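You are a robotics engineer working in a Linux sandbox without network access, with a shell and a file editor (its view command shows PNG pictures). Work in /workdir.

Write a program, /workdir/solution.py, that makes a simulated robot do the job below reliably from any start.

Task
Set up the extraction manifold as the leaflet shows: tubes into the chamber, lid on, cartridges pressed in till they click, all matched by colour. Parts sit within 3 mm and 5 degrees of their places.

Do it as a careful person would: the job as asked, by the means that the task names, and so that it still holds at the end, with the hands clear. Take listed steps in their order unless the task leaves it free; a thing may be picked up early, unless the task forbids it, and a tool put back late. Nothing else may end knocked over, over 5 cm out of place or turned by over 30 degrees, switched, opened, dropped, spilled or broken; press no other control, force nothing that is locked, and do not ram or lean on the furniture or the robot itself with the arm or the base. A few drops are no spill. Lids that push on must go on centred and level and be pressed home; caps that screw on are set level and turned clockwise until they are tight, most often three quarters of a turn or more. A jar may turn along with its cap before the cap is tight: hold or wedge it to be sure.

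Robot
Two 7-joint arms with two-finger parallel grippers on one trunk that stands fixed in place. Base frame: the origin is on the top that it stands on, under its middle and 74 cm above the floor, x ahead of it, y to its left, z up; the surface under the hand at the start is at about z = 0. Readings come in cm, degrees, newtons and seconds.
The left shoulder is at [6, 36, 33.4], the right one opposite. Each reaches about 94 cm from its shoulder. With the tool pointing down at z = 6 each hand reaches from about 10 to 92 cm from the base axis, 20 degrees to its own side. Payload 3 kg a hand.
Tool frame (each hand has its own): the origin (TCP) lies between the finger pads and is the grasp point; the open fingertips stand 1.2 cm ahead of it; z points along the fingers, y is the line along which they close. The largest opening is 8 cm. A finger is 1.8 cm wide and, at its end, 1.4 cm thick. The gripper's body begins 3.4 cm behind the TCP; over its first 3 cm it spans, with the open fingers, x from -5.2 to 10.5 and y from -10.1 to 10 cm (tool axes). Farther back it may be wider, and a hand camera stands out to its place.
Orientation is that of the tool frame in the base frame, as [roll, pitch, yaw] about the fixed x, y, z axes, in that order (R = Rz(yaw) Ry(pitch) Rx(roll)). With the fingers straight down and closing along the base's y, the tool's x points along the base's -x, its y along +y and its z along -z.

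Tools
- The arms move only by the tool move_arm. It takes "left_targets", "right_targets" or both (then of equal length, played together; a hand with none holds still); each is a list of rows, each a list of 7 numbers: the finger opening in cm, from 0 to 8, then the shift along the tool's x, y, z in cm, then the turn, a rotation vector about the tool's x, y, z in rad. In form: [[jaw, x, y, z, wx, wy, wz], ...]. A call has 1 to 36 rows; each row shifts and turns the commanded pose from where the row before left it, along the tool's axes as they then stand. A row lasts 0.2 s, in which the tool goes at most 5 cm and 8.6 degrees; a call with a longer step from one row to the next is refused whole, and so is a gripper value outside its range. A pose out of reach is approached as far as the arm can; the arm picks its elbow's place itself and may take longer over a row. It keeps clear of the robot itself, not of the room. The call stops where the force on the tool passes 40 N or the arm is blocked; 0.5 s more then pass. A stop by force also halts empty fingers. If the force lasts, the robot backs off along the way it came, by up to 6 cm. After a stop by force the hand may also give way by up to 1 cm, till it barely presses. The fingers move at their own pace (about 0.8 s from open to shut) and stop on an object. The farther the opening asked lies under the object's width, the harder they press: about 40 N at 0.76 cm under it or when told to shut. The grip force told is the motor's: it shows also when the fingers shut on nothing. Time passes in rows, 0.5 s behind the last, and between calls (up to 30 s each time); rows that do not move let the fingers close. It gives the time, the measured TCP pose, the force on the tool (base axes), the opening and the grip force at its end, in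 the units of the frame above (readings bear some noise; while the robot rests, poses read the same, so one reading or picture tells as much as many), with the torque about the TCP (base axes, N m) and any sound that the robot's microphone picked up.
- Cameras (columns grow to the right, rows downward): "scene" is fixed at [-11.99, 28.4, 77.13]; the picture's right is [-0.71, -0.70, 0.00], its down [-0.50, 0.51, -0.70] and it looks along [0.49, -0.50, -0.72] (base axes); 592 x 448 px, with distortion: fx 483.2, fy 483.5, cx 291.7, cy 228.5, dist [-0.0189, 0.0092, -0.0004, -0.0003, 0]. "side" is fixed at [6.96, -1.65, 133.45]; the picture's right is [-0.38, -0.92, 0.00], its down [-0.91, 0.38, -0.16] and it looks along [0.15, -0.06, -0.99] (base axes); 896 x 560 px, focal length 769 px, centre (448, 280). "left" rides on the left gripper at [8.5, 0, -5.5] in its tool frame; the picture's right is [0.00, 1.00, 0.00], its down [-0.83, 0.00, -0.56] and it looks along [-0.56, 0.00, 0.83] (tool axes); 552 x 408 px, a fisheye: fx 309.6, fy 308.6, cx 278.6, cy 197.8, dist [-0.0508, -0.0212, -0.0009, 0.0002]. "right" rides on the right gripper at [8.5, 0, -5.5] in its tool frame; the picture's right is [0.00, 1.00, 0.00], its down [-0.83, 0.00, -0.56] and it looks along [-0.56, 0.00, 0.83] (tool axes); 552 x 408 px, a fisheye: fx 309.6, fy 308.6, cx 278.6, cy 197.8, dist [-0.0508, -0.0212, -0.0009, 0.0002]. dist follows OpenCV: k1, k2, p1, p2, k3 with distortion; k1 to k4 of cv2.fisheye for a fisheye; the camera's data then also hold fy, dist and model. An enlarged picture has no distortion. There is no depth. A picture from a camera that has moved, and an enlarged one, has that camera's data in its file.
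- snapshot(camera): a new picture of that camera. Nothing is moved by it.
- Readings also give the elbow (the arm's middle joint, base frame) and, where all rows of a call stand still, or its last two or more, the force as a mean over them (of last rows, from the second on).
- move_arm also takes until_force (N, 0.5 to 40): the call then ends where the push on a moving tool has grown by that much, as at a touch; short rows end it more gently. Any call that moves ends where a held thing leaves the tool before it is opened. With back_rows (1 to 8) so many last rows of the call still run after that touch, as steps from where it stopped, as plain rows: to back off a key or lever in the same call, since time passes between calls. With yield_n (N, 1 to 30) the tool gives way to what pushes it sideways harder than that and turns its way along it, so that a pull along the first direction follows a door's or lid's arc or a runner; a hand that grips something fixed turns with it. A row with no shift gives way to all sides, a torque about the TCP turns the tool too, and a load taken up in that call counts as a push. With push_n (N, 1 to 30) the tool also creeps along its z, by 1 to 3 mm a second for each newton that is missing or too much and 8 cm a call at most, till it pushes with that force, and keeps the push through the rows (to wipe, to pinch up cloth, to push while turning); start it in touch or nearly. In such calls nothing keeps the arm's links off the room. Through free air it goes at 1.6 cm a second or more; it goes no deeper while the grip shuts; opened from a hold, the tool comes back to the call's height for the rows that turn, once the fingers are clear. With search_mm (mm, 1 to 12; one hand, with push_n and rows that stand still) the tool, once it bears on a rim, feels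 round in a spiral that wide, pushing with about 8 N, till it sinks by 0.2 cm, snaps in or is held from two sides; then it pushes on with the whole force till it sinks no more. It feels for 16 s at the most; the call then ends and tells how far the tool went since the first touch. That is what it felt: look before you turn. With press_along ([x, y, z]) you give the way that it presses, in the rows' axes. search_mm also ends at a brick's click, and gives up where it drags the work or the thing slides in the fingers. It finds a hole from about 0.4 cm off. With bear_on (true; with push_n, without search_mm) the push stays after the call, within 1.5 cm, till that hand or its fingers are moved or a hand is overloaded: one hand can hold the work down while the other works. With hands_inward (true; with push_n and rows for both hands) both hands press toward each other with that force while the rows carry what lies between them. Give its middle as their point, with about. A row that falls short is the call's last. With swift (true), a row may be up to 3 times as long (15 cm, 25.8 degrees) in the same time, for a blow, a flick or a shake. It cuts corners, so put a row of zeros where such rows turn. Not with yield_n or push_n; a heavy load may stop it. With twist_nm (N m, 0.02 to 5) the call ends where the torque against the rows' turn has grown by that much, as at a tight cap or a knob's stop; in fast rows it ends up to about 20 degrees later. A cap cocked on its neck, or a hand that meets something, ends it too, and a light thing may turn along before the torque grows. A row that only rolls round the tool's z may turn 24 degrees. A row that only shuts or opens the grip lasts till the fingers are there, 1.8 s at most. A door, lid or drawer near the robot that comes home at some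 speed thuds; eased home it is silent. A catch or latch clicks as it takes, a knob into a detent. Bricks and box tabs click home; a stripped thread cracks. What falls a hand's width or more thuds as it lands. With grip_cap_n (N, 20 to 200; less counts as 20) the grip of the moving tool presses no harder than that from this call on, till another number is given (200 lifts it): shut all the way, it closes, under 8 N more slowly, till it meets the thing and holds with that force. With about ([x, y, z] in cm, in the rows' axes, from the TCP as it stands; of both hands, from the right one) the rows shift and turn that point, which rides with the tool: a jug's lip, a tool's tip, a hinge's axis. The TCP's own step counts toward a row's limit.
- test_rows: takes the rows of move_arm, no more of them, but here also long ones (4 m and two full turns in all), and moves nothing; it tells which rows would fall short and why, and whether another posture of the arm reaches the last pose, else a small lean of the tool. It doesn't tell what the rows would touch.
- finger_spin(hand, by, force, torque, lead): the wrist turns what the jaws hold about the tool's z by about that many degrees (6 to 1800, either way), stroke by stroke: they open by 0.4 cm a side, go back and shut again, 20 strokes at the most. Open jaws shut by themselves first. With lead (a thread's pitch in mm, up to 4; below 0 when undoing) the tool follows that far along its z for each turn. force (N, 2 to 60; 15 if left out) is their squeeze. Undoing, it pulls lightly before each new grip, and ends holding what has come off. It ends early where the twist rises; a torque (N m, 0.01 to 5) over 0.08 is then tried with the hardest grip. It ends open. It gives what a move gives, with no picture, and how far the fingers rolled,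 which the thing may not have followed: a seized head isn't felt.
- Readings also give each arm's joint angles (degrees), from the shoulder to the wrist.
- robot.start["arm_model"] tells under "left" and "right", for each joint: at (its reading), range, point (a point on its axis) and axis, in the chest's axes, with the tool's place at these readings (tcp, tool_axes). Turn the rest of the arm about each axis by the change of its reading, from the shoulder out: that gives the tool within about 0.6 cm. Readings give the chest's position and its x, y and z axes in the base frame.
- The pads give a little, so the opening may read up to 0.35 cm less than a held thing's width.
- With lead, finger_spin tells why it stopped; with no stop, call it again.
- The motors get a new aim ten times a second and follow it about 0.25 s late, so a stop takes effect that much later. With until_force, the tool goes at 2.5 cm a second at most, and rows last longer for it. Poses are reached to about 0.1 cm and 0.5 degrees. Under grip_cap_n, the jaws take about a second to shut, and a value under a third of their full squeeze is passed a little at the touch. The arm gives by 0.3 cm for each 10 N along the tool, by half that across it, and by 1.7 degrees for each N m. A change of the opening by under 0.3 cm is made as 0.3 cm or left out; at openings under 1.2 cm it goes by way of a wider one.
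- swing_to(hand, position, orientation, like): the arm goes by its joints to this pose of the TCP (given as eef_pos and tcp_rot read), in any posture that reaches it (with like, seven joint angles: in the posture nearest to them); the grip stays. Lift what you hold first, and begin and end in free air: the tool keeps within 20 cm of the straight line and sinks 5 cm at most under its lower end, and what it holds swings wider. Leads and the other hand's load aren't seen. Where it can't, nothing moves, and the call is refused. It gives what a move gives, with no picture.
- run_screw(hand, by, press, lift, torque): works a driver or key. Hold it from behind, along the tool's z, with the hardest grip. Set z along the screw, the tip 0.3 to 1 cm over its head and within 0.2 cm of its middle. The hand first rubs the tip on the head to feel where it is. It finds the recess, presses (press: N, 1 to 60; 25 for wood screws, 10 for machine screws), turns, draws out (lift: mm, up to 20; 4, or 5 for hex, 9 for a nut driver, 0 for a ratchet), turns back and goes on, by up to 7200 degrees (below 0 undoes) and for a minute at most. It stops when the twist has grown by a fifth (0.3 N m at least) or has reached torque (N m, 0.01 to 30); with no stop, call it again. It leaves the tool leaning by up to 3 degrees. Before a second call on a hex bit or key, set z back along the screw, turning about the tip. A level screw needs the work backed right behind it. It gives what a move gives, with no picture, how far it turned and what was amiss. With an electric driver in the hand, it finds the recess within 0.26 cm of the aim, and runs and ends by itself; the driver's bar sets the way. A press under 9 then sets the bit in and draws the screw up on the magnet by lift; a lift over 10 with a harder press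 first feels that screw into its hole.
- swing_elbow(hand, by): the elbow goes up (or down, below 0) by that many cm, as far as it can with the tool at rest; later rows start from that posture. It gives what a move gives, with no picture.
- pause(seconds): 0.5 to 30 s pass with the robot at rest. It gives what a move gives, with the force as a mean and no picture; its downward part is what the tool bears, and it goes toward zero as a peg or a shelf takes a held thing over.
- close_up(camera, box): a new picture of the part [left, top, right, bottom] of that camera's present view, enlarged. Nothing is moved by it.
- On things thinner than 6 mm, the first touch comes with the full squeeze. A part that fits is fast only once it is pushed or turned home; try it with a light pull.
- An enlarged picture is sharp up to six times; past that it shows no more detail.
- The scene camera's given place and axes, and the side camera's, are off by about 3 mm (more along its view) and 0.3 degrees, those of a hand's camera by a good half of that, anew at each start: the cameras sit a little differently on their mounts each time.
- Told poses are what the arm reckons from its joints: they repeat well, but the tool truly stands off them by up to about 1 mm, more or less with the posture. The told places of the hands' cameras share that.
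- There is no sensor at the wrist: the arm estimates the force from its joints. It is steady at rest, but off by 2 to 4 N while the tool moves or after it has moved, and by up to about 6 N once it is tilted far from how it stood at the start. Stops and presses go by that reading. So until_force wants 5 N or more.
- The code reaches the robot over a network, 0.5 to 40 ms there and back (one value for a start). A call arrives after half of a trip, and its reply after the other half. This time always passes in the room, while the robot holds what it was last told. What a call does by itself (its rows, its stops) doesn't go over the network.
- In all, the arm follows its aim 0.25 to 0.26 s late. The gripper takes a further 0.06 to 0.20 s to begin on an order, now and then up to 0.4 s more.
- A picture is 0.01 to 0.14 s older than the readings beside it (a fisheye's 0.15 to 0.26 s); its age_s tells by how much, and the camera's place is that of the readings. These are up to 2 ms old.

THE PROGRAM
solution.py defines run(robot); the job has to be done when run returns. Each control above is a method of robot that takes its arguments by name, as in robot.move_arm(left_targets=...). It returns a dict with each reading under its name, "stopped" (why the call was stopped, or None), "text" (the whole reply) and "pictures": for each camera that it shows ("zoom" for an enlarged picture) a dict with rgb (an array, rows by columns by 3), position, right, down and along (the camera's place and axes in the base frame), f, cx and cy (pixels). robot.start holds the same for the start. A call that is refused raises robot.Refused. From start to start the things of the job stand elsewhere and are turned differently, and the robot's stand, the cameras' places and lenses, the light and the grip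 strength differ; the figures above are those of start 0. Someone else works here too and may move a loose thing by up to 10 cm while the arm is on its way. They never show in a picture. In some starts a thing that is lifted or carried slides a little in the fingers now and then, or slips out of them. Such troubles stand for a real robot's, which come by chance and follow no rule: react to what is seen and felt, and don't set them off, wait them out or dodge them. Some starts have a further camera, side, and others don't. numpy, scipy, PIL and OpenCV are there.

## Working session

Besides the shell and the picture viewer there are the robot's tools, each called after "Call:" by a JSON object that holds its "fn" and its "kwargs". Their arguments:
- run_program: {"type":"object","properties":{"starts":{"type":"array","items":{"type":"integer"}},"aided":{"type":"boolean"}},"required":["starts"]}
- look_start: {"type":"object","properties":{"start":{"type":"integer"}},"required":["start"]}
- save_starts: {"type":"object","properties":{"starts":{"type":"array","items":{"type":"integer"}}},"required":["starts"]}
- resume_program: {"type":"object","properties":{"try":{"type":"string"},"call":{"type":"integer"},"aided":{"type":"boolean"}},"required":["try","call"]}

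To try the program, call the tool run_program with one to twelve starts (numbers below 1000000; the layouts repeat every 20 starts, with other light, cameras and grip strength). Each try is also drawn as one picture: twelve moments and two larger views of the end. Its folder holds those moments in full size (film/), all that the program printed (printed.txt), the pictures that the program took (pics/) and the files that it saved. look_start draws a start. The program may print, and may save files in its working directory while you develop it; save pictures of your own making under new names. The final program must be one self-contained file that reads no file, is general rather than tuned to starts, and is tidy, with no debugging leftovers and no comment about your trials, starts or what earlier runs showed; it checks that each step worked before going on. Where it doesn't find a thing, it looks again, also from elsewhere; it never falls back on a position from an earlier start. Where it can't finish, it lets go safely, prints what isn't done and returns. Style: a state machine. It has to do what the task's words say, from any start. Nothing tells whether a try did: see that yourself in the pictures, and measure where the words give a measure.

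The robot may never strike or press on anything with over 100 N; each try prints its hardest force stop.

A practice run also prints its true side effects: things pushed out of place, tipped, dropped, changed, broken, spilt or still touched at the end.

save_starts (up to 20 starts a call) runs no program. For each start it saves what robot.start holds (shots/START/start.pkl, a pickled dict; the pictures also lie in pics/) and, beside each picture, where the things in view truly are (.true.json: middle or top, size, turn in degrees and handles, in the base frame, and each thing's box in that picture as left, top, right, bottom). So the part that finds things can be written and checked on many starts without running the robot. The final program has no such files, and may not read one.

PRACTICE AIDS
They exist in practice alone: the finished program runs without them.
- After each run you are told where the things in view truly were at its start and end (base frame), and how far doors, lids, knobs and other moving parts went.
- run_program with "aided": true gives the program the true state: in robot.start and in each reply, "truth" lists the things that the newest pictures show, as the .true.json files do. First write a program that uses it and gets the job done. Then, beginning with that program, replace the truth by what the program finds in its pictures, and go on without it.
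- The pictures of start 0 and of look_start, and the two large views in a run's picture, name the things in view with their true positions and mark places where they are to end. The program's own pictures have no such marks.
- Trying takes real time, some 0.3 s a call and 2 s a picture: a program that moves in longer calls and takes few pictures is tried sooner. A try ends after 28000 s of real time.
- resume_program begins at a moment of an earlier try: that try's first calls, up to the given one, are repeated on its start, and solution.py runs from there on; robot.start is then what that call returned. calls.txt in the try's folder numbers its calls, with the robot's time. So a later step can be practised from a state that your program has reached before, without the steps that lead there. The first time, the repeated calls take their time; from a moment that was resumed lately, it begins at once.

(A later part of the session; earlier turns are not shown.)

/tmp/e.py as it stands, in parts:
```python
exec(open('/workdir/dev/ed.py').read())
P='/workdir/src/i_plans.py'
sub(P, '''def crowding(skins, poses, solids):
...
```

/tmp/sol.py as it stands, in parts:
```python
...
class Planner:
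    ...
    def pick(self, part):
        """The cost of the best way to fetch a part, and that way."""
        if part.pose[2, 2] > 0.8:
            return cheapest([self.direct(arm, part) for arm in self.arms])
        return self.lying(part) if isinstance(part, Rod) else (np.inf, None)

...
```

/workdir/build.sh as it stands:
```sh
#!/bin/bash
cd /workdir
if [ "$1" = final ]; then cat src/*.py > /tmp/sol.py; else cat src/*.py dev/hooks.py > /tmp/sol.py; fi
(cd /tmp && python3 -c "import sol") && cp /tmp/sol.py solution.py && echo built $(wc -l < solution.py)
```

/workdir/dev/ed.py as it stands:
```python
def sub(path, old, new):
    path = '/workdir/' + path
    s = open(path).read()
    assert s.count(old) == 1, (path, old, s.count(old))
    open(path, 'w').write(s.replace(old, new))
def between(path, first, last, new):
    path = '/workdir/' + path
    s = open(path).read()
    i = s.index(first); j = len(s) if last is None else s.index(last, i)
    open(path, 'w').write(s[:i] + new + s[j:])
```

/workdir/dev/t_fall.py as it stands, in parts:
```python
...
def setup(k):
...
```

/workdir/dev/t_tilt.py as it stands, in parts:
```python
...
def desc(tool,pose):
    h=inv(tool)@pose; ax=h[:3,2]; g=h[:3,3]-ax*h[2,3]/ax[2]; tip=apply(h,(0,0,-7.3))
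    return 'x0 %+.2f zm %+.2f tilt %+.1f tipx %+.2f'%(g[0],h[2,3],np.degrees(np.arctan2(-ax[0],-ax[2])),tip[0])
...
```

```bash
cd /workdir && sed -i "s#P='/workdir/src#P='src#" /tmp/e.py && python3 /tmp/e.py && awk 'length>100' src/*.py; ./build.sh && python3 -c "import solution" && export OMP_NUM_THREADS=1 OPENBLAS_NUM_THREADS=1 && cat > /tmp/t.py <<'EOF'
import sys;sys.path.insert(0,'/workdir/dev')
from t_fall import *
def case2(k):
    b,P,rod,c,T=setup(k); out=[]
    for i in range(4):
        t0=time.time(); c_,pick=P.pick(rod)
        if pick is not None: out.append(f'ok@{P.daring:.2f} '+desc(pick)+f' {c_:.1f} {time.time()-t0:.0f}s'); break
        P.dare()
    print(k,out or 'FAIL',flush=True)
from multiprocessing import Pool
Pool(2).map(case2,[13,18,25,34,44,56,72,82,76,85,108],1)
EOF
timeout 560 python3 /tmp/t.py; rm -f log.txt
```

```text
built 1996
13 ['ok@0.27 r-133/d4.3/b0.60/o3.6/r45/REGRIP 26.0 2s']
18 FAIL
25 ['ok@0.27 l90/d4.8/b0.80/o2.3/r10 15.1 3s']
34 ['ok@0.54 l-18/d3.6/b0.80/o8.0/r30/REGRIP 25.7 1s']
56 ['ok@0.27 l135/d3.6/b0.80/o8.0/r10/REGRIP 15.9 1s']
44 ['ok@0.80 r-18/d3.6/b0.50/o8.0/r2/REGRIP 15.7 4s']
72 ['ok@0.54 l-18/d3.6/b0.80/o8.0/r30/REGRIP 20.0 1s']
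82 ['ok@0.54 r135/d3.6/b0.80/o8.0/r30/REGRIP 23.9 1s']
76 ['ok@0.54 r90/d3.7/b0.80/o2.8/r10/REGRIP 20.3 3s']
85 FAIL
108 ['ok@0.54 r-18/d3.6/b0.80/o8.0/r20/REGRIP 21.6 1s']
```

Call:
{"fn": "run_program", "kwargs": {"starts": [120,121,122,123,124,125,126,127,128,129,130,131]}}

```text
start 120: the program ran to its end; ended at 821 s after 515 calls; force stops 1, the hardest at 40 N; side effects: none; picture: runs/031_start120/film.png
truly, at the start (base frame, cm): manifold chamber middle [34.9, -14.6, 4.8], turned -1.0 degrees; collection tube middle [27.5, 15.6, 4.6], turned -65.0 degrees; collection tube middle [29.4, 11.6, 4.6], turned -65.0 degrees; collection tube middle [31.2, 7.6, 4.6], turned -65.0 degrees; collection tube middle [33.1, 3.7, 4.6], turned -65.0 degrees; manifold lid middle [28.7, -32.7, 2.6], turned -109.0 degrees; extraction cartridge middle [37.2, -28.7, 4.7], turned -109.0 degrees; extraction cartridge middle [35.8, -32.8, 4.7], turned -109.0 degrees; extraction cartridge middle [34.4, -37.0, 4.7], turned -109.0 degrees; extraction cartridge middle [33.0, -41.1, 4.7], turned -109.0 degrees; manifold leaflet middle [58.9, -12.5, 13.3], turned -93.0 degrees; lens wipe box middle [64.0, -61.0, 3.5], turned -97.0 degrees; cartridge holder middle [30.2, -33.2, 1.0], turned -109.0 degrees
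truly, at the end (base frame, cm): manifold chamber middle [34.9, -14.7, 4.8], turned -1.0 degrees; collection tube middle [35.2, -14.7, 4.8], turned -65.0 degrees; collection tube middle [27.2, -14.5, 4.8], turned -67.0 degrees; collection tube middle [39.2, -14.7, 4.8], turned -37.0 degrees; collection tube middle [31.2, -14.6, 4.8], turned -80.0 degrees; manifold lid middle [33.2, -14.6, 10.8], turned -1.0 degrees; extraction cartridge middle [39.2, -14.7, 15.4], turned -84.0 degrees; extraction cartridge middle [35.2, -14.7, 15.4], turned -159.0 degrees; extraction cartridge middle [31.2, -14.6, 15.4], turned -98.0 degrees; extraction cartridge middle [27.2, -14.5, 15.4], turned -68.0 degrees
The manifold is set up.

start 121: the program ran to its end; ended at 1039 s after 585 calls; force stops 0; side effects: none; picture: runs/031_start121/film.png
truly, at the start (base frame, cm): manifold chamber middle [28.7, 9.1, 4.8], turned 60.0 degrees; collection tube middle [35.4, 41.7, 4.6], turned -94.0 degrees; collection tube middle [35.1, 37.3, 4.6], turned -94.0 degrees; collection tube middle [34.8, 32.9, 4.6], turned -94.0 degrees; collection tube middle [34.5, 28.5, 4.6], turned -94.0 degrees; manifold lid middle [27.9, -18.9, 2.6], turned -87.0 degrees; extraction cartridge middle [34.4, -11.9, 4.7], turned -87.0 degrees; extraction cartridge middle [34.6, -16.3, 4.7], turned -87.0 degrees; extraction cartridge middle [34.8, -20.7, 4.7], turned -87.0 degrees; extraction cartridge middle [35.1, -25.1, 4.7], turned -87.0 degrees; manifold leaflet middle [57.8, 12.1, 13.3], turned -101.0 degrees; collection tube holder middle [34.9, 35.1, 1.7], turned -94.0 degrees; label tape roll middle [64.0, 59.0, 1.0], turned -90.0 degrees
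truly, at the end (base frame, cm): manifold chamber middle [28.7, 9.1, 4.8], turned 60.0 degrees; collection tube middle [28.8, 9.3, 4.8], turned -154.0 degrees; collection tube middle [40.0, -41.9, 3.8], turned -5.0 degrees; collection tube middle [34.8, 32.9, 4.6], turned -94.0 degrees; collection tube middle [26.7, 5.8, 4.8], turned -108.0 degrees; manifold lid middle [27.9, -18.9, 2.6], turned -87.0 degrees; extraction cartridge middle [34.4, -11.9, 4.7], turned -87.0 degrees; extraction cartridge middle [34.6, -16.3, 4.7], turned -87.0 degrees; extraction cartridge middle [34.8, -20.7, 4.7], turned -87.0 degrees; extraction cartridge middle [35.1, -25.1, 4.7], turned -87.0 degrees
align: the chamber is not where it was
align: the chamber is not where it was
align: the chamber is not where it was
align: the chamber is not where it was
align: the chamber is not where it was
align: the chamber is not where it was
choose: the blue tube is not found
fetch: the blue tube is not where it was
align: the chamber is not where it was
align: the chamber is not where it was
align: the chamber is not where it was
align: the chamber is not where it was
align: the chamber is not where it was
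align: the chamber is not where it was
align: the chamber is not where it was
align: the chamber is not where it was
Not done: blue tube, red tube, lid, blue cartridge, green cartridge, yellow cartridge, red cartridge.

start 122: the program ran to its end; ended at 1761 s after 849 calls; force stops 0; side effects: none; picture: runs/031_start122/film.png
truly, at the start (base frame, cm): manifold chamber middle [29.7, 0.4, 4.8], turned -153.0 degrees; collection tube middle [32.7, 33.0, 4.6], turned -100.0 degrees; collection tube middle [31.9, 28.7, 4.6], turned -100.0 degrees; collection tube middle [31.2, 24.3, 4.6], turned -100.0 degrees; collection tube middle [30.4, 20.0, 4.6], turned -100.0 degrees; manifold lid middle [24.2, -29.4, 2.6], turned 81.0 degrees; extraction cartridge middle [31.9, -14.9, 1.4], turned -175.0 degrees; extraction cartridge middle [32.0, -23.3, 4.7], turned -91.0 degrees; extraction cartridge middle [32.0, -27.7, 4.7], turned -91.0 degrees; extraction cartridge middle [32.8, -33.7, 1.6], turned 103.0 degrees; manifold leaflet middle [55.4, 7.7, 13.3], turned -89.0 degrees; collection tube holder middle [31.6, 26.5, 1.7], turned -100.0 degrees; label tape roll middle [59.0, 49.0, 1.0], turned -90.0 degrees
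truly, at the end (base frame, cm): manifold chamber middle [29.7, 0.4, 4.8], turned -153.0 degrees; collection tube middle [29.5, 0.3, 4.8], turned -43.0 degrees; collection tube middle [36.5, 4.0, 4.8], turned -72.0 degrees; collection tube middle [25.8, -1.5, 4.8], turned -104.0 degrees; collection tube middle [33.0, 2.2, 4.8], turned -72.0 degrees; manifold lid middle [41.3, 7.1, 8.7], turned -156.0 degrees; extraction cartridge middle [31.9, -14.8, 1.4], turned -177.0 degrees; extraction cartridge middle [44.4, 8.4, 12.3], turned -75.0 degrees; extraction cartridge middle [32.0, -27.7, 4.7], turned -91.0 degrees; extraction cartridge middle [32.8, -33.7, 1.6], turned 103.0 degrees
fetch: the lid slipped out of the fingers
check: the lid is not where it was
survey: the chamber is not found
survey: the chamber is not found
survey: the chamber is not found
survey: the chamber is not found
survey: the chamber is not found
survey: the chamber is not found
survey: the chamber is not found
Not done: blue cartridge, green cartridge, yellow cartridge, red cartridge.

start 123: the program ran to its end; ended at 793 s after 457 calls; force stops 0; side effects: none; picture: runs/031_start123/film.png
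truly, at the start (base frame, cm): manifold chamber middle [25.6, 4.9, 4.8], turned -151.0 degrees; collection tube middle [25.1, 36.1, 4.6], turned -75.0 degrees; collection tube middle [26.2, 31.8, 4.6], turned -75.0 degrees; collection tube middle [27.4, 27.6, 4.6], turned -75.0 degrees; collection tube middle [28.6, 23.4, 4.6], turned -75.0 degrees; manifold lid middle [22.8, -21.9, 2.6], turned -86.0 degrees; extraction cartridge middle [29.4, -8.4, 0.9], turned 85.0 degrees; extraction cartridge middle [29.5, -19.2, 4.7], turned -86.0 degrees; extraction cartridge middle [29.8, -23.6, 4.7], turned -86.0 degrees; extraction cartridge middle [31.7, -30.2, 1.6], turned -95.0 degrees; manifold leaflet middle [54.2, 16.3, 13.3], turned -81.0 degrees; collection tube holder middle [26.8, 29.7, 1.7], turned -75.0 degrees; label tape roll middle [59.0, 54.0, 1.0], turned -90.0 degrees
truly, at the end (base frame, cm): manifold chamber middle [25.6, 4.9, 4.8], turned -152.0 degrees; collection tube middle [25.4, 4.8, 4.8], turned -77.0 degrees; collection tube middle [32.4, 8.6, 4.8], turned -2.0 degrees; collection tube middle [21.9, 2.8, 4.8], turned -122.0 degrees; collection tube middle [28.9, 6.6, 4.8], turned -46.0 degrees; manifold lid middle [27.1, 5.7, 10.8], turned -152.0 degrees; extraction cartridge middle [21.8, 2.8, 15.4], turned 37.0 degrees; extraction cartridge middle [25.4, 4.7, 15.4], turned 120.0 degrees; extraction cartridge middle [28.9, 6.7, 15.4], turned -67.0 degrees; extraction cartridge middle [32.4, 8.6, 15.4], turned 96.0 degrees
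The manifold is set up.

start 124: the program ran to its end; ended at 1184 s after 666 calls; force stops 0; side effects: none; picture: runs/031_start124/film.png
truly, at the start (base frame, cm): manifold chamber middle [26.5, -7.4, 4.8], turned 135.0 degrees; collection tube middle [23.6, 28.3, 4.6], turned -83.0 degrees; collection tube middle [24.1, 24.0, 4.6], turned -83.0 degrees; collection tube middle [24.6, 19.6, 4.6], turned -83.0 degrees; collection tube middle [25.1, 15.2, 4.6], turned -83.0 degrees; manifold lid middle [23.0, -31.0, 2.6], turned -83.0 degrees; extraction cartridge middle [28.9, -23.5, 4.7], turned -82.0 degrees; extraction cartridge middle [29.4, -27.9, 4.7], turned -82.0 degrees; extraction cartridge middle [30.8, -34.7, 1.8], turned 97.0 degrees; extraction cartridge middle [31.8, -37.9, 1.6], turned -25.0 degrees; lens wipe box middle [59.0, -56.0, 3.5], turned -97.0 degrees; manifold leaflet middle [53.1, -10.0, 13.3], turned -82.0 degrees; cartridge holder middle [24.6, -30.8, 1.0], turned -82.0 degrees; label tape roll middle [59.0, 44.0, 1.0], turned -90.0 degrees
truly, at the end (base frame, cm): manifold chamber middle [26.5, -7.4, 4.8], turned 135.0 degrees; collection tube middle [26.3, -7.2, 4.8], turned 23.0 degrees; collection tube middle [32.0, -12.9, 4.8], turned -144.0 degrees; collection tube middle [23.6, -4.4, 4.8], turned -24.0 degrees; collection tube middle [29.2, -10.0, 4.8], turned -77.0 degrees; manifold lid middle [27.8, -8.6, 10.8], turned 135.0 degrees; extraction cartridge middle [23.5, -4.3, 15.4], turned -172.0 degrees; extraction cartridge middle [26.4, -7.2, 15.4], turned -105.0 degrees; extraction cartridge middle [29.2, -10.0, 15.4], turned -155.0 degrees; extraction cartridge middle [32.0, -12.8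, 15.4], turned -157.0 degrees
fetch: the lid slipped out of the fingers
fetch: the left hand does not get where it is needed
fetch: the left hand does not get where it is needed
The manifold is set up.

start 125: the program ran to its end; ended at 684 s after 415 calls; force stops 0; side effects: none; picture: runs/031_start125/film.png
truly, at the start (base frame, cm): manifold chamber middle [28.9, 5.8, 4.8], turned 158.0 degrees; collection tube middle [29.4, 36.1, 4.6], turned -91.0 degrees; collection tube middle [29.3, 31.7, 4.6], turned -91.0 degrees; collection tube middle [29.2, 27.3, 4.6], turned -91.0 degrees; collection tube middle [29.0, 22.9, 4.6], turned -91.0 degrees; manifold lid middle [28.9, -15.0, 2.6], turned -98.0 degrees; extraction cartridge middle [36.5, -9.3, 4.7], turned -98.0 degrees; extraction cartridge middle [36.0, -13.7, 4.7], turned -98.0 degrees; extraction cartridge middle [35.4, -18.0, 4.7], turned -98.0 degrees; extraction cartridge middle [34.5, -27.5, 1.2], turned -126.0 degrees; manifold leaflet middle [56.7, -1.5, 13.3], turned -85.0 degrees; label tape roll middle [64.0, 59.0, 1.0], turned -90.0 degrees; lens wipe box middle [64.0, -41.0, 3.5], turned -97.0 degrees; collection tube holder middle [29.2, 29.5, 1.7], turned -91.0 degrees; cartridge holder middle [30.5, -15.2, 1.0], turned -98.0 degrees
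truly, at the end (base frame, cm): manifold chamber middle [28.9, 5.8, 4.8], turned 158.0 degrees; collection tube middle [28.7, 6.0, 4.8], turned -98.0 degrees; collection tube middle [36.1, 2.9, 4.8], turned -114.0 degrees; collection tube middle [25.0, 7.4, 4.8], turned -158.0 degrees; collection tube middle [32.4, 4.5, 4.8], turned -84.0 degrees; manifold lid middle [30.6, 5.2, 10.8], turned 158.0 degrees; extraction cartridge middle [25.0, 7.4, 15.4], turned -120.0 degrees; extraction cartridge middle [28.8, 6.0, 15.4], turned -44.0 degrees; extraction cartridge middle [32.5, 4.5, 15.4], turned -90.0 degrees; extraction cartridge middle [36.2, 2.9, 15.4], turned 45.0 degrees
The manifold is set up.

start 126: the program ran to its end; ended at 788 s after 456 calls; force stops 1, the hardest at 40 N; side effects: none; picture: runs/031_start126/film.png
truly, at the start (base frame, cm): manifold chamber middle [30.2, -1.0, 4.8], turned 124.0 degrees; collection tube middle [29.8, 32.2, 4.6], turned -77.0 degrees; collection tube middle [30.8, 27.9, 4.6], turned -77.0 degrees; collection tube middle [31.8, 23.6, 4.6], turned -77.0 degrees; collection tube middle [32.7, 19.3, 4.6], turned -77.0 degrees; manifold lid middle [24.1, -25.6, 2.6], turned -88.0 degrees; extraction cartridge middle [31.3, -18.9, 4.7], turned -90.0 degrees; extraction cartridge middle [33.7, -21.6, 1.4], turned -63.0 degrees; extraction cartridge middle [34.5, -28.5, 1.2], turned -25.0 degrees; extraction cartridge middle [32.2, -37.0, 1.2], turned -121.0 degrees; manifold leaflet middle [53.1, 5.7, 13.3], turned -87.0 degrees; lens wipe box middle [59.0, -51.0, 3.5], turned -97.0 degrees; label tape roll middle [59.0, 49.0, 1.0], turned -90.0 degrees
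truly, at the end (base frame, cm): manifold chamber middle [30.2, -1.0, 4.8], turned 124.0 degrees; collection tube middle [30.1, -0.8, 4.8], turned -73.0 degrees; collection tube middle [34.6, -7.3, 4.8], turned -133.0 degrees; collection tube middle [27.8, 2.6, 4.8], turned -13.0 degrees; collection tube middle [32.3, -4.0, 4.8], turned -88.0 degrees; manifold lid middle [31.2, -2.4, 10.8], turned 124.0 degrees; extraction cartridge middle [27.9, 2.6, 15.4], turned -159.0 degrees; extraction cartridge middle [30.1, -0.8, 15.4], turned 11.0 degrees; extraction cartridge middle [32.4, -4.0, 15.4], turned 13.0 degrees; extraction cartridge middle [34.6, -7.4, 15.4], turned 161.0 degrees
The manifold is set up.

start 127: the program ran to its end; ended at 724 s after 432 calls; force stops 0; side effects: none; picture: runs/031_start127/film.png
truly, at the start (base frame, cm): manifold chamber middle [25.7, -0.6, 4.8], turned -155.0 degrees; collection tube middle [31.8, 33.1, 4.6], turned -119.0 degrees; collection tube middle [29.7, 29.3, 4.6], turned -119.0 degrees; collection tube middle [27.5, 25.4, 4.6], turned -119.0 degrees; collection tube middle [25.4, 21.6, 4.6], turned -119.0 degrees; manifold lid middle [22.7, -26.0, 2.6], turned -73.0 degrees; extraction cartridge middle [27.3, -17.7, 4.7], turned -73.0 degrees; extraction cartridge middle [28.6, -21.9, 4.7], turned -73.0 degrees; extraction cartridge middle [31.7, -28.8, 1.6], turned -87.0 degrees; extraction cartridge middle [31.1, -30.3, 4.7], turned -73.0 degrees; manifold leaflet middle [54.0, -3.4, 13.3], turned -90.0 degrees; lens wipe box middle [59.0, -51.0, 3.5], turned -97.0 degrees; label tape roll middle [59.0, 49.0, 1.0], turned -90.0 degrees
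truly, at the end (base frame, cm): manifold chamber middle [25.8, -0.6, 4.8], turned -155.0 degrees; collection tube middle [25.5, -0.7, 4.8], turned -168.0 degrees; collection tube middle [32.7, 2.7, 4.8], turned -93.0 degrees; collection tube middle [21.9, -2.4, 4.8], turned -109.0 degrees; collection tube middle [29.2, 1.0, 4.8], turned -169.0 degrees; manifold lid middle [27.3, 0.2, 10.8], turned -155.0 degrees; extraction cartridge middle [21.9, -2.3, 15.4], turned -78.0 degrees; extraction cartridge middle [25.5, -0.6, 15.4], turned -87.0 degrees; extraction cartridge middle [29.1, 1.1, 15.4], turned 138.0 degrees; extraction cartridge middle [32.7, 2.8, 15.4], turned -117.0 degrees
The manifold is set up.

start 128: the program ran to its end; ended at 613 s after 387 calls; force stops 0; side effects: none; picture: runs/031_start128/film.png
truly, at the start (base frame, cm): manifold chamber middle [32.2, 3.8, 4.8], turned 162.0 degrees; collection tube middle [34.4, 29.9, 4.6], turned -116.0 degrees; collection tube middle [32.5, 25.9, 4.6], turned -116.0 degrees; collection tube middle [30.6, 22.0, 4.6], turned -116.0 degrees; collection tube middle [28.7, 18.0, 4.6], turned -116.0 degrees; manifold lid middle [28.1, -20.5, 2.6], turned -86.0 degrees; extraction cartridge middle [34.4, -13.4, 4.7], turned -86.0 degrees; extraction cartridge middle [34.7, -17.8, 4.7], turned -86.0 degrees; extraction cartridge middle [35.0, -22.2, 4.7], turned -86.0 degrees; extraction cartridge middle [35.4, -26.6, 4.7], turned -86.0 degrees; manifold leaflet middle [58.0, -2.3, 13.3], turned -97.0 degrees; collection tube holder middle [31.5, 24.0, 1.7], turned -116.0 degrees; lens wipe box middle [64.0, -46.0, 3.5], turned -97.0 degrees
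truly, at the end (base frame, cm): manifold chamber middle [32.2, 3.8, 4.8], turned 162.0 degrees; collection tube middle [31.9, 3.9, 4.8], turned -59.0 degrees; collection tube middle [39.6, 1.4, 4.8], turned -150.0 degrees; collection tube middle [28.1, 5.1, 4.8], turned -133.0 degrees; collection tube middle [35.7, 2.7, 4.8], turned -89.0 degrees; manifold lid middle [33.8, 3.2, 10.8], turned 163.0 degrees; extraction cartridge middle [28.1, 5.0, 15.4], turned -115.0 degrees; extraction cartridge middle [31.8, 3.8, 15.4], turned -135.0 degrees; extraction cartridge middle [35.7, 2.6, 15.4], turned -140.0 degrees; extraction cartridge middle [39.5, 1.4, 15.4], turned -54.0 degrees
The manifold is set up.

start 129: the program ran to its end; ended at 673 s after 414 calls; force stops 0; side effects: none; picture: runs/031_start129/film.png
truly, at the start (base frame, cm): manifold chamber middle [29.7, -5.2, 4.8], turned -23.0 degrees; collection tube middle [32.3, 23.0, 4.6], turned -118.0 degrees; collection tube middle [30.2, 19.1, 4.6], turned -118.0 degrees; collection tube middle [28.1, 15.2, 4.6], turned -118.0 degrees; collection tube middle [26.1, 11.4, 4.6], turned -118.0 degrees; manifold lid middle [23.3, -28.8, 2.6], turned -72.0 degrees; extraction cartridge middle [27.8, -20.5, 4.7], turned -72.0 degrees; extraction cartridge middle [29.9, -22.3, 1.6], turned 88.0 degrees; extraction cartridge middle [30.5, -28.8, 4.7], turned -72.0 degrees; extraction cartridge middle [31.9, -33.0, 4.7], turned -72.0 degrees; manifold leaflet middle [54.7, -13.6, 13.3], turned -94.0 degrees; cartridge holder middle [24.9, -28.3, 1.0], turned -72.0 degrees; collection tube holder middle [29.2, 17.2, 1.7], turned -118.0 degrees; lens wipe box middle [59.0, -56.0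, 3.5], turned -97.0 degrees; label tape roll middle [59.0, 44.0, 1.0], turned -90.0 degrees
truly, at the end (base frame, cm): manifold chamber middle [29.7, -5.2, 4.8], turned -23.0 degrees; collection tube middle [29.9, -5.4, 4.8], turned -97.0 degrees; collection tube middle [22.5, -2.2, 4.8], turned -141.0 degrees; collection tube middle [33.6, -6.9, 4.8], turned -156.0 degrees; collection tube middle [26.2, -3.8, 4.8], turned -111.0 degrees; manifold lid middle [28.1, -4.5, 10.8], turned -23.0 degrees; extraction cartridge middle [33.6, -6.8, 15.4], turned 30.0 degrees; extraction cartridge middle [29.9, -5.3, 15.4], turned -33.0 degrees; extraction cartridge middle [26.2, -3.7, 15.4], turned 30.0 degrees; extraction cartridge middle [22.6, -2.2, 15.4], turned -44.0 degrees
The manifold is set up.

start 130: the program ran to its end; ended at 744 s after 455 calls; force stops 0; side effects: none; picture: runs/031_start130/film.png
truly, at the start (base frame, cm): manifold chamber middle [34.3, -4.5, 4.8], turned 88.0 degrees; collection tube middle [29.3, 28.8, 4.6], turned -54.0 degrees; collection tube middle [31.9, 25.2, 4.6], turned -54.0 degrees; collection tube middle [34.5, 21.6, 4.6], turned -54.0 degrees; collection tube middle [37.0, 18.1, 4.6], turned -54.0 degrees; manifold lid middle [27.6, -29.9, 2.6], turned -89.0 degrees; extraction cartridge middle [34.3, -23.2, 4.7], turned -89.0 degrees; extraction cartridge middle [35.9, -29.6, 1.5], turned -66.0 degrees; extraction cartridge middle [34.4, -32.0, 4.7], turned -89.0 degrees; extraction cartridge middle [34.5, -36.4, 4.7], turned -89.0 degrees; manifold leaflet middle [59.9, -9.7, 13.3], turned -98.0 degrees; cartridge holder middle [29.2, -29.9, 1.0], turned -89.0 degrees; collection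 tube holder middle [33.2, 23.4, 1.7], turned -54.0 degrees; lens wipe box middle [64.0, -56.0, 3.5], turned -97.0 degrees; label tape roll middle [64.0, 44.0, 1.0], turned -90.0 degrees
truly, at the end (base frame, cm): manifold chamber middle [34.4, -4.5, 4.8], turned 88.0 degrees; collection tube middle [34.4, -4.3, 4.8], turned 5.0 degrees; collection tube middle [34.0, -12.3, 4.8], turned 40.0 degrees; collection tube middle [34.5, -0.3, 4.8], turned -42.0 degrees; collection tube middle [34.2, -8.3, 4.8], turned -37.0 degrees; manifold lid middle [34.3, -6.2, 10.8], turned 88.0 degrees; extraction cartridge middle [34.6, -0.2, 15.4], turned -25.0 degrees; extraction cartridge middle [34.5, -4.1, 15.4], turned -25.0 degrees; extraction cartridge middle [34.3, -8.2, 15.4], turned -40.0 degrees; extraction cartridge middle [34.1, -12.2, 15.4], turned -45.0 degrees
The manifold is set up.

start 131: the program ran to its end; ended at 656 s after 416 calls; force stops 0; side effects: none; picture: runs/031_start131/film.png
truly, at the start (base frame, cm): manifold chamber middle [22.5, -8.8, 4.8], turned -160.0 degrees; collection tube middle [23.4, 17.9, 4.6], turned -94.0 degrees; collection tube middle [23.2, 13.5, 4.6], turned -94.0 degrees; collection tube middle [22.9, 9.2, 4.6], turned -94.0 degrees; collection tube middle [22.6, 4.8, 4.6], turned -94.0 degrees; manifold lid middle [24.9, -37.9, 2.6], turned -99.0 degrees; extraction cartridge middle [32.7, -32.5, 4.7], turned -99.0 degrees; extraction cartridge middle [32.0, -36.8, 4.7], turned -99.0 degrees; extraction cartridge middle [31.3, -41.1, 4.7], turned -99.0 degrees; extraction cartridge middle [30.6, -45.5, 4.7], turned -99.0 degrees; manifold leaflet middle [57.7, -16.1, 13.3], turned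 -90.0 degrees; lens wipe box middle [59.0, -61.0, 3.5], turned -97.0 degrees; cartridge holder middle [26.5, -38.1, 1.0], turned -99.0 degrees
truly, at the end (base frame, cm): manifold chamber middle [22.5, -8.8, 4.8], turned -160.0 degrees; collection tube middle [22.2, -8.9, 4.8], turned -57.0 degrees; collection tube middle [29.7, -6.1, 4.8], turned -118.0 degrees; collection tube middle [18.5, -10.3, 4.8], turned -134.0 degrees; collection tube middle [26.0, -7.5, 4.8], turned -88.0 degrees; manifold lid middle [24.1, -8.2, 10.8], turned -160.0 degrees; extraction cartridge middle [18.4, -10.3, 15.4], turned -92.0 degrees; extraction cartridge middle [22.2, -8.9, 15.4], turned -137.0 degrees; extraction cartridge middle [25.9, -7.5, 15.4], turned -93.0 degrees; extraction cartridge middle [29.7, -6.2, 15.4], turned -96.0 degrees
The manifold is set up.
```

```bash
cd /workdir && grep -v "^   #" runs/031_start121/log.txt | cut -c1-190 | head -130
```

```text
== PREPARE  #0 real 0
  POSTURE want [-25. -30.   0. 105.   0.  95.   0.] got [  0. -32. -15. 105. -10.  96.   9.] [40.95 -52.30 63.96|z 0.157 -0.073 -0.98|yaw 155.0] off 0.1/0
== SURVEY  #4 real 5
  POSTURE want [ -12.  -49.   -6.  153.   -5.   76. -105.] got [ 24. -59. -33. 152. -28.  84. -81.] [34.00 -46.00 38.00|z 0.000 0.000 -1.00|yaw -90.0] off 0.1/0
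  fit0 pads p[7, 8] share 0.43 hits 51 moved 0.41/0.1 [-0.02 0.16 -0.38|z -0.000 0.001 1.00|yaw 0.0] 
  fit1 pads p[12, 13] share 0.32 hits 39 moved 0.23/0.1 [-0.03 -0.20 0.13|z 0.000 -0.001 1.00|yaw 0.0] 
  fit2 pads p[17, 18] share 0.35 hits 42 moved 0.18/0.0 [-0.02 -0.16 0.09|z -0.000 -0.001 1.00|yaw 0.0] 
  fit3 pads p[22, 23] share 0.30 hits 36 moved 0.08/0.0 [-0.03 -0.08 -0.02|z -0.000 -0.000 1.00|yaw 0.0] 
  POSTURE want [-25. -30.   0. 105.   0.  95.   0.] got [ 11. -33. -21. 104. -15.  98.  14.] [40.95 -52.30 63.96|z 0.157 -0.073 -0.98|yaw 155.0] off 0.2/0
  POSTURE want [ -15.  -49.   -3.  153.   -3.   75. -107.] got [  8. -53. -21. 153. -17.  78. -92.] [34.00 46.00 38.00|z 0.000 -0.000 -1.00|yaw 90.0] off 0.1/0
  fit4 pads p[29, 30] share 0.98 hits 118 moved 0.32/0.1 [0.02 0.10 0.30|z 0.000 -0.000 1.00|yaw 0.1] 
  POSTURE want [ 54.   3.   7. 108.  -0.  69. -29.] got [ 34.   3.  28. 108.  -1.  69. -28.] [34.00 -14.00 38.00|z 0.000 -0.000 -1.00|yaw 90.0] off 0.1/0
  read [9, 14, 19, 24, 31, 34, 37, 40] 78s
     chamber [27.79 7.71 0.56|z -0.001 -0.001 1.00|yaw 59.6]
     leaflet [43.74 -7.71 0.00|z 0.000 0.000 1.00|yaw -10.0]
     tray [29.56 -18.74 0.08|z 0.001 0.003 1.00|yaw 93.0]
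     tube holder [34.93 35.12 0.22|z 0.000 0.004 1.00|yaw 86.0]
     blue tube [34.78 33.39 8.47|z -0.009 -0.007 1.00|yaw -0.0]
     green tube [35.40 42.48 8.38|z -0.005 -0.003 1.00|yaw -0.0]
     yellow tube [34.48 28.70 8.83|z 0.000 -0.014 1.00|yaw 0.0]
     red tube [35.09 37.18 8.38|z 0.016 -0.010 1.00|yaw 0.0]
     lid [27.96 -18.72 1.23|z -0.000 -0.009 1.00|yaw -87.0]
     blue cartridge [34.39 -11.87 8.60|z -0.003 0.004 1.00|yaw 0.0]
     green cartridge [34.62 -16.20 8.84|z 0.001 -0.003 1.00|yaw 0.0]
     yellow cartridge [34.85 -20.55 8.78|z -0.003 0.014 1.00|yaw 0.0]
     red cartridge [35.09 -24.95 8.69|z -0.001 0.020 1.00|yaw 0.0]
== CHOOSE  #40 real 124
  pick yellow tube right tilt -10 depth 0.4 open 3.2 regrip False [34.48 28.71 8.43|z -0.045 -0.154 -0.99|yaw -105.0]
== INSPECT yellow tube #40 real 146
  POSTURE want [68. 46.  3. 76. -3. 68. -3.] got [ 47.  51.  34.  74. -28.  72.   9.] [29.85 30.70 14.94|z -0.045 -0.154 -0.99|yaw -105.0] off 0.1/0
  POSTURE want [ 60.  49.   4.  70.  -5.  71. -10.] got [ 41.  54.  34.  68. -29.  75.   1.] [39.51 28.11 14.90|z -0.045 -0.154 -0.99|yaw -105.0] off 0.1/0
  fit5 yellow tube p[45, 48] share 0.75 hits 90 moved 0.25/1.5 [34.54 28.54 9.00|z 0.006 0.011 1.00|yaw 0.0] 
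  pick yellow tube right tilt -10 depth 0.4 open 3.2 regrip False [34.54 28.53 8.60|z -0.051 -0.179 -0.98|yaw -105.0]
== FETCH yellow tube #48 real 171
  POSTURE want [65. 49.  2. 73. -3. 69. -7.] got [ 44.  54.  34.  72. -29.  73.   5.] [34.67 28.98 12.96|z -0.051 -0.179 -0.98|yaw -105.0] off 0.1/0
  fit6 yellow tube p[53] share 0.81 hits 47 moved 0.08/0.4 [34.55 28.53 9.07|z 0.013 0.016 1.00|yaw -0.0] 
  fit7 yellow tube p[45, 48, 53] share 0.75 hits 134 moved 0.01/0.5 [34.55 28.51 9.07|z 0.012 0.007 1.00|yaw -0.0] 
== CHOOSE yellow tube #58 real 187
== ALIGN yellow tube #58 real 187
  POSTURE want [ 61.   1.   5. 140. -14.  44. -58.] got [ 10.   2.  56. 140. -16.  44. -56.] [26.80 5.94 19.14|z 0.127 -0.127 -0.98|yaw -45.4] off 0.2/0
  fit8 yellow tube p[61] share 0.71 hits 36 moved 0.00/0.0 [26.79 6.00 19.41|z -0.004 -0.003 1.00|yaw 134.6] 
  inhand x -0.02 z +0.02 turned 0.1
  fit9 chamber p[61] share 0.44 hits 120 moved 0.24/0.1 [27.68 7.85 0.16|z -0.001 -0.001 1.00|yaw 59.6] 
!! TROUBLE align the chamber is not where it was
== RECOVER yellow tube #61 real 196
== SURVEY yellow tube #62 real 207
  POSTURE want [ 67.  -5.   3. 117.   0.  68.   5.] got [ 42.  -5.  27. 117.   2.  68.   3.] [24.00 14.00 38.00|z 0.000 0.000 -1.00|yaw -115.0] off 0.1/0
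  read [65, 68, 72, 75] 6s
     chamber [27.81 7.67 0.67|z 0.003 0.001 1.00|yaw 59.6]
     leaflet [43.61 -7.69 0.00|z 0.000 0.000 1.00|yaw -10.0]
     tray [29.49 -18.62 0.02|z -0.000 -0.000 1.00|yaw -86.9]
     tube holder [34.91 35.26 0.02|z 0.000 0.000 1.00|yaw 85.9]
     blue tube None
     green tube None
     yellow tube [24.03 13.94 38.33|z -0.076 -0.159 0.98|yaw 65.0]
     red tube None
     lid [27.96 -18.84 1.60|z 0.004 -0.001 1.00|yaw -86.9]
     blue cartridge [34.63 -11.78 8.53|z 0.001 0.005 1.00|yaw -0.0]
     green cartridge [34.87 -16.22 8.52|z 0.013 0.013 1.00|yaw -0.0]
     yellow cartridge [35.00 -20.68 8.76|z 0.017 -0.002 1.00|yaw 0.0]
     red cartridge [35.34 -25.03 8.49|z 0.021 0.012 1.00|yaw -0.0]
== CHOOSE yellow tube #75 real 250
== ALIGN yellow tube #75 real 250
  fit10 yellow tube p[78] share 0.70 hits 36 moved 0.00/0.0 [26.87 5.94 19.78|z 0.004 0.004 1.00|yaw 134.3] 
  inhand x -0.02 z +0.03 turned 0.2
  fit11 chamber p[78] share 0.45 hits 121 moved 0.29/0.1 [27.66 7.86 0.15|z -0.001 -0.001 1.00|yaw 59.7] 
  fit12 chamber p[78] share 0.64 hits 173 moved 0.31/0.2 [27.70 7.77 0.45|z -0.002 -0.002 1.00|yaw 59.6] 
  fit13 yellow tube p[82] share 0.89 hits 45 moved 0.00/0.0 [26.74 6.01 13.54|z -0.003 -0.009 1.00|yaw 134.8] 
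  inhand x -0.02 z +0.02 turned 0.1
  fit14 chamber p[82] share 0.38 hits 96 moved 0.22/0.2 [27.64 7.92 0.14|z -0.002 -0.001 1.00|yaw 59.7] 
  fit15 yellow tube p[85] share 0.89 hits 45 moved 0.00/0.0 [26.65 6.22 13.30|z -0.005 -0.000 1.00|yaw 134.8] 
  inhand x -0.03 z +0.03 turned 0.0
  fit16 chamber p[85] share 0.37 hits 92 moved 0.16/0.1 [27.66 7.93 0.16|z -0.002 -0.001 1.00|yaw 59.8] 
!! TROUBLE align the chamber is not where it was
== RECOVER yellow tube #85 real 281
  POSTURE want [-25. -30.   0. 105.   0.  95.   0.] got [ -5. -31. -12. 105.  -8.  96.   8.] [40.95 -52.30 63.96|z 0.157 -0.073 -0.98|yaw 155.0] off 0.2/0
== SURVEY yellow tube #87 real 296
  POSTURE want [ -12.  -35.   -4.  145.   -2.   70. -124.] got [  26.  -43.  -34.  144.  -23.   75. -104.] [41.00 -46.00 38.00|z -0.000 0.000 -1.00|yaw -70.0] off 0.1/0
  read [90, 93, 96, 99] 7s
     chamber [27.66 7.63 0.44|z 0.003 0.004 1.00|yaw 59.4]
     leaflet [43.61 -7.69 0.00|z 0.000 0.000 1.00|yaw -10.0]
     tray [29.54 -18.67 0.02|z -0.000 -0.001 1.00|yaw 93.1]
     tube holder [34.94 35.20 0.04|z -0.000 0.000 1.00|yaw 85.8]
     blue tube None
     green tube [35.24 42.50 8.31|z 0.002 0.000 1.00|yaw -0.0]
     yellow tube [41.08 14.02 38.45|z 0.065 -0.169 0.98|yaw 110.0]
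     red tube None
     lid [27.92 -18.82 1.58|z 0.005 -0.002 1.00|yaw -86.9]
     blue cartridge [34.19 -11.86 8.37|z -0.035 0.003 1.00|yaw 0.0]
     green cartridge [34.47 -15.95 8.49|z -0.027 0.049 1.00|yaw 0.0]
     yellow cartridge [34.72 -20.44 8.50|z -0.025 0.030 1.00|yaw 0.0]
     red cartridge [34.90 -24.87 8.32|z -0.018 0.015 1.00|yaw 0.0]
== CHOOSE yellow tube #99 real 338
== ALIGN yellow tube #99 real 338
  fit17 yellow tube p[102] share 0.74 hits 36 moved 0.00/0.0 [26.68 5.87 19.55|z 0.006 0.006 1.00|yaw 134.2] 
  inhand x +0.03 z -0.03 turned 0.2
  fit18 chamber p[102] share 0.43 hits 118 moved 0.25/0.1 [27.63 7.83 0.15|z -0.001 -0.000 1.00|yaw 59.5] 
  fit19 yellow tube p[106] share 0.88 hits 45 moved 0.00/0.0 [26.62 6.22 13.28|z -0.006 -0.004 1.00|yaw 134.8] 
  inhand x -0.03 z +0.02 turned 0.1
  fit20 chamber p[106] share 0.39 hits 99 moved 0.19/0.2 [27.65 7.90 0.18|z -0.002 -0.001 1.00|yaw 59.6] 
== LOWER yellow tube #106 real 364
  height 4.56
  height 0.97
  height 0.97
  height 0.97
  height 0.77
== LIFT_OFF yellow tube #108 real 376
  height 0.77
== ALIGN yellow tube #109 real 378
  fit21 yellow tube p[113] share 0.78 hits 40 moved 0.00/0.0 [26.65 6.18 19.30|z -0.030 0.031 1.00|yaw 134.7] 
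  inhand x +0.05 z -0.06 turned 2.4
  fit22 chamber p[113] share 0.42 hits 115 moved 0.14/0.1 [27.64 7.89 0.14|z -0.001 -0.001 1.00|yaw 59.7] 
  fit23 yellow tube p[117] share 0.86 hits 44 moved 0.00/0.0 [26.67 6.08 13.24|z -0.002 0.001 1.00|yaw 134.8] 
  inhand x +0.04 z -0.05 turned 2.6
  fit24 chamber p[117] share 0.34 hits 85 moved 0.17/0.6 [27.61 7.98 0.14|z -0.001 -0.002 1.00|yaw 60.3] 
  fit25 yellow tube p[120] share 0.87 hits 44 moved 0.00/0.0 [26.64 6.26 13.30|z -0.002 0.002 1.00|yaw 135.3] 
  inhand x +0.04 z -0.06 turned 2.6
  fit26 chamber p[120] share 0.33 hits 84 moved 0.15/0.3 [27.62 7.97 0.15|z -0.001 -0.002 1.00|yaw 60.1] 
!! TROUBLE align the chamber is not where it was
== RECOVER yellow tube #120 real 399
  POSTURE want [-25. -30.   0. 105.   0.  95.   0.] got [ 10. -33. -21. 105. -14.  97.  13.] [40.95 -52.30 63.96|z 0.157 -0.073 -0.98|yaw 155.0] off 0.3/0
== SURVEY yellow tube #124 real 420
  POSTURE want [ 44. -26.   2. 138.   1.  68. -44.] got [ 23. -28.  21. 138.  10.  69. -52.] [34.00 -6.00 38.00|z 0.000 0.000 -1.00|yaw -90.0] off 0.1/0
  POSTURE want [ 54.   3.   7. 108.  -0.  69. -29.] got [ 28.   3.  34. 108.  -2.  69. -28.] [34.00 14.00 38.00|z 0.000 0.000 -1.00|yaw -90.0] off 0.1/0
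  read [127, 130, 133, 136] 6s
     chamber [27.77 7.65 0.65|z 0.000 0.002 1.00|yaw 59.5]
     leaflet [43.08 -8.37 0.00|z 0.000 0.000 1.00|yaw -11.0]
     tray [29.64 -18.63 0.02|z 0.000 -0.000 1.00|yaw 93.3]
     tube holder [35.01 35.25 0.01|z -0.000 0.000 1.00|yaw 85.8]
     blue tube None
```

```bash
cd /workdir && cat dev/show.py; grep -n "== \|TROUBLE" runs/031_start122/log.txt | cut -c1-150 | sed -n 30,80p
```

```text
# python3 dev/show.py out.png cols size 015_start1:55 ...   (fit numbers; suffix c = crop, r = raw)
exec(open('/workdir/dev/lib.py').read())
ims=[];size=int(sys.argv[3])
for a in sys.argv[4:]:
    r,ns=a.split(':');d=rundir(r);F=load(d+'/fits.pkl')
    for n in ns.split(','):
        if n[0]=='p': im=np.clip(rpic(d,int(n[1:])).rgb[:,:,::-1],0,255).astype(np.uint8);ims.append(im);continue
        f=F[int(n.rstrip('cr'))]
        for k in f['pics']:
            p=rpic(d,k);p.blockers+=[Solid(*s) for s in f['solids']]
            ims.append(draw(p,[] if 'r' in n else [(thing_of(f['name']),f['result'][0])],1,size if 'c' in n else None))
cols=int(sys.argv[2]);out=np.zeros((-(-len(ims)//cols)*size,cols*size,3),np.uint8)
for i,im in enumerate(ims):
    s=size/max(im.shape[:2]);im=cv2.resize(im,None,fx=s,fy=s,interpolation=cv2.INTER_AREA)
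    out[i//cols*size:,i%cols*size:][:im.shape[0],:im.shape[1]]=im[:size,:size]
cv2.imwrite(sys.argv[1],out)
203:== CHOOSE red tube #160 real 425
204:== ALIGN red tube #160 real 425
213:== LOWER red tube #167 real 442
219:== LET_GO red tube #168 real 452
222:== CHECK red tube #170 real 455
228:== CHOOSE red tube #177 real 462
230:== INSPECT lid #177 real 462
242:== FETCH lid #188 real 480
253:!! TROUBLE fetch the lid slipped out of the fingers
254:== RECOVER lid #198 real 496
257:== SURVEY lid #200 real 502
285:== CHOOSE lid #225 real 550
287:== INSPECT lid #225 real 550
296:== FETCH lid #234 real 569
307:== CHOOSE lid #244 real 583
308:== ALIGN lid #244 real 583
317:== LOWER lid #251 real 602
324:== LET_GO lid #253 real 610
327:== CHECK lid #255 real 612
333:== CHOOSE lid #261 real 617
335:== INSPECT green cartridge #261 real 620
342:== FETCH green cartridge #267 real 629
353:== CHOOSE green cartridge #277 real 647
354:== ALIGN green cartridge #277 real 647
364:== FEEL green cartridge #284 real 669
373:== PRESS green cartridge #288 real 697
381:== PRESS green cartridge #291 real 715
383:== LET_GO green cartridge #291 real 715
386:== CHECK green cartridge #293 real 720
393:!! TROUBLE check the lid is not where it was
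394:== RECOVER green cartridge #300 real 729
400:== SURVEY green cartridge #304 real 739
483:!! TROUBLE survey the chamber is not found
484:== RECOVER green cartridge #380 real 950
488:== SURVEY green cartridge #383 real 967
567:!! TROUBLE survey the chamber is not found
568:== RECOVER green cartridge #458 real 1137
571:== SURVEY green cartridge #460 real 1159
651:!! TROUBLE survey the chamber is not found
652:== RECOVER green cartridge #536 real 1345
655:== SURVEY green cartridge #538 real 1366
736:!! TROUBLE survey the chamber is not found
737:== RECOVER green cartridge #613 real 1548
741:== SURVEY green cartridge #615 real 1570
824:!! TROUBLE survey the chamber is not found
825:== RECOVER green cartridge #691 real 1746
829:== SURVEY green cartridge #693 real 1764
913:!! TROUBLE survey the chamber is not found
914:== RECOVER green cartridge #770 real 1935
917:== SURVEY green cartridge #772 real 1949
998:!! TROUBLE survey the chamber is not found
```

```bash
cd /workdir && sed -n 353,400p runs/031_start122/log.txt | cut -c1-220; python3 dev/show.py /tmp/a.png 4 400 031_start121:0,1,4,2
```

```text
== CHOOSE green cartridge #277 real 647
== ALIGN green cartridge #277 real 647
   #278 t440 l  n9  [29.44  0.34 21.61] F [0.1, -2.2, -2.7] w 1.41 q[-56,27,111,148,-35,47,-161]  
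  POSTURE want [  54.  -11.    3.  150.    1.   40. -187.] got [ -56.   27.  111.  148.  -35.   47. -161.] [29.36 0.35 21.64|z 0.006 -0.014 -1.00|yaw -62.8] off 0.1/1
  fit57 green cartridge p[280] share 0.82 hits 68 moved 0.00/0.0 [29.46 0.32 22.37|z 0.009 0.005 1.00|yaw 116.7] 
  inhand x +0.02 z +0.58 turned 0.6
  fit58 lid p[280] share 0.96 hits 126 moved 0.08/0.1 [31.13 1.23 8.93|z 0.000 -0.000 1.00|yaw -152.8] 
   #282 t443 l  n6 {'until_force': 9} [29.41  0.31 19.56] F [0.0, -1.3, -0.2] w 1.41   
  fit59 green cartridge p[284] share 0.83 hits 68 moved 0.00/0.0 [29.40 0.32 20.33|z 0.003 -0.009 1.00|yaw 117.2] 
  inhand x +0.02 z +0.60 turned 1.1
  fit60 lid p[284] share 0.96 hits 118 moved 0.07/0.0 [31.15 1.25 8.93|z 0.000 -0.001 1.00|yaw -152.8] 
== FEEL green cartridge #284 real 669
   #285 t445 l  n3  [28.98  0.14 19.84] F [0.2, -0.5, -1.7] w 1.41   
  height 1.62
   #286 t449 l  n28 {'until_force': 10} [29.01  0.12 19.1 ] F [-1.0, -0.7, 0.2] w 1.41  stopped in row 16 (left hand): the force on the tool changed by as much as was asked; the commanded pose now l 
  height 0.88
   #287 t450 l  n3  [29.4   0.27 19.36] F [-0.8, -1.6, -0.8] w 1.41   
  height 1.14
   #288 t454 l  n21 {'until_force': 10} [29.4   0.32 18.72] F [1.1, -0.9, 0.4] w 1.41  stopped in row 15 (left hand): the force on the tool changed by as much as was asked; the commanded pose now l 
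  height 0.50
== PRESS green cartridge #288 real 697
  height 0.50
  fit61 green cartridge p[290] share 0.84 hits 68 moved 0.00/0.0 [29.39 0.33 19.48|z 0.004 -0.012 1.00|yaw 117.2] 
  inhand x +0.02 z +0.60 turned 1.3
  fit62 lid p[290] share 0.96 hits 115 moved 0.10/0.1 [31.20 1.19 8.93|z -0.000 -0.001 1.00|yaw -152.9] 
  height 0.50
  height 0.50
   #291 t459 l  n22 {'until_force': 20} [29.42  0.28 18.19] F [-1.3, 0.6, 3.4] w 1.41  stopped in row 17 (left hand): the force on the tool changed by as much as was asked; the commanded pose now l snap
== PRESS green cartridge #291 real 715
  height -0.03
== LET_GO green cartridge #291 real 715
   #292 t460 l  n1  [29.41  0.28 18.15] F [-0.5, -1.7, -1.5] w 2.81   
   #293 t462 l  n8 {'until_force': 9} [29.39  0.33 21.65] F [0.1, -1.3, -3.3] w 2.81   
== CHECK green cartridge #293 real 720
   #294 t463 l  n1  [29.37  0.36 22.27] F [0.5, -0.3, -2.5] w 2.81   
   #295 t464 l  n2  [24.93 -2.03 24.27] F [1.0, 0.2, -2.1] w 7.96   
  POSTURE want [  53.  -14.   10.  148.    3.   45. -182.] got [ -54.   29.  117.  147.  -33.   52. -155.] [24.97 -2.01 24.25|z -0.000 0.000 -1.00|yaw -62.9] off 0.0/0
   #298 t467 l  n3  [33.86  2.57 24.34] F [0.4, -1.6, -1.1] w 7.96   
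  POSTURE want [  49.  -12.    1.  146.    0.   45. -193.] got [ -60.   32.  111.  144.  -37.   55. -165.] [33.87 2.55 24.25|z -0.000 0.000 -1.00|yaw -62.9] off 0.1/0
  fit63 lid p[297, 300] share 0.10 hits 23 moved 0.16/0.0 [31.36 1.20 9.01|z -0.000 -0.000 1.00|yaw -152.9] 
!! TROUBLE check the lid is not where it was
== RECOVER green cartridge #300 real 729
   #301 t469 l  n4  [33.84  2.54 27.87] F [-0.6, -1.6, -1.7] w 7.96   
   #302 t477 l  n36  [53.17 37.73 36.66] F [2.0, -2.2, -2.1] w 7.96 q[-65,-13,66,118,-7,82,-64]  
   #303 t481 l  n20  [41.   52.13 64.05] F [2.0, -0.5, -1.4] w 7.96 q[-76,-38,29,104,22,100,-21]  
  POSTURE want [-25. -30.   0. 105.   0.  95.   0.] got [-76. -38.  29. 104.  22. 100. -21.] [40.95 52.30 63.93|z 0.157 0.073 -0.98|yaw -155.0] off 0.2/0
   #304 t484 l swing_to n0 {'hand': 'left', 'position': [40.94888653300104, 52.29693343432848, 63.93152563452614], 'orientation': [179.99999999999997, 9.999999999999975, -155.0], 'like': [-25.0, -30.0, 0.0, 105.0, 0.0, 9
== SURVEY green cartridge #304 real 739Traceback (most recent call last):
  File "/workdir/dev/show.py", line 11, in <module>
    ims.append(draw(p,[] if 'r' in n else [(thing_of(f['name']),f['result'][0])],1,size if 'c' in n else None))
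                                            ~~~~~~~~^^^^^^^^^^^
  File "<string>", line 43, in thing_of
KeyError: 'pads'
```

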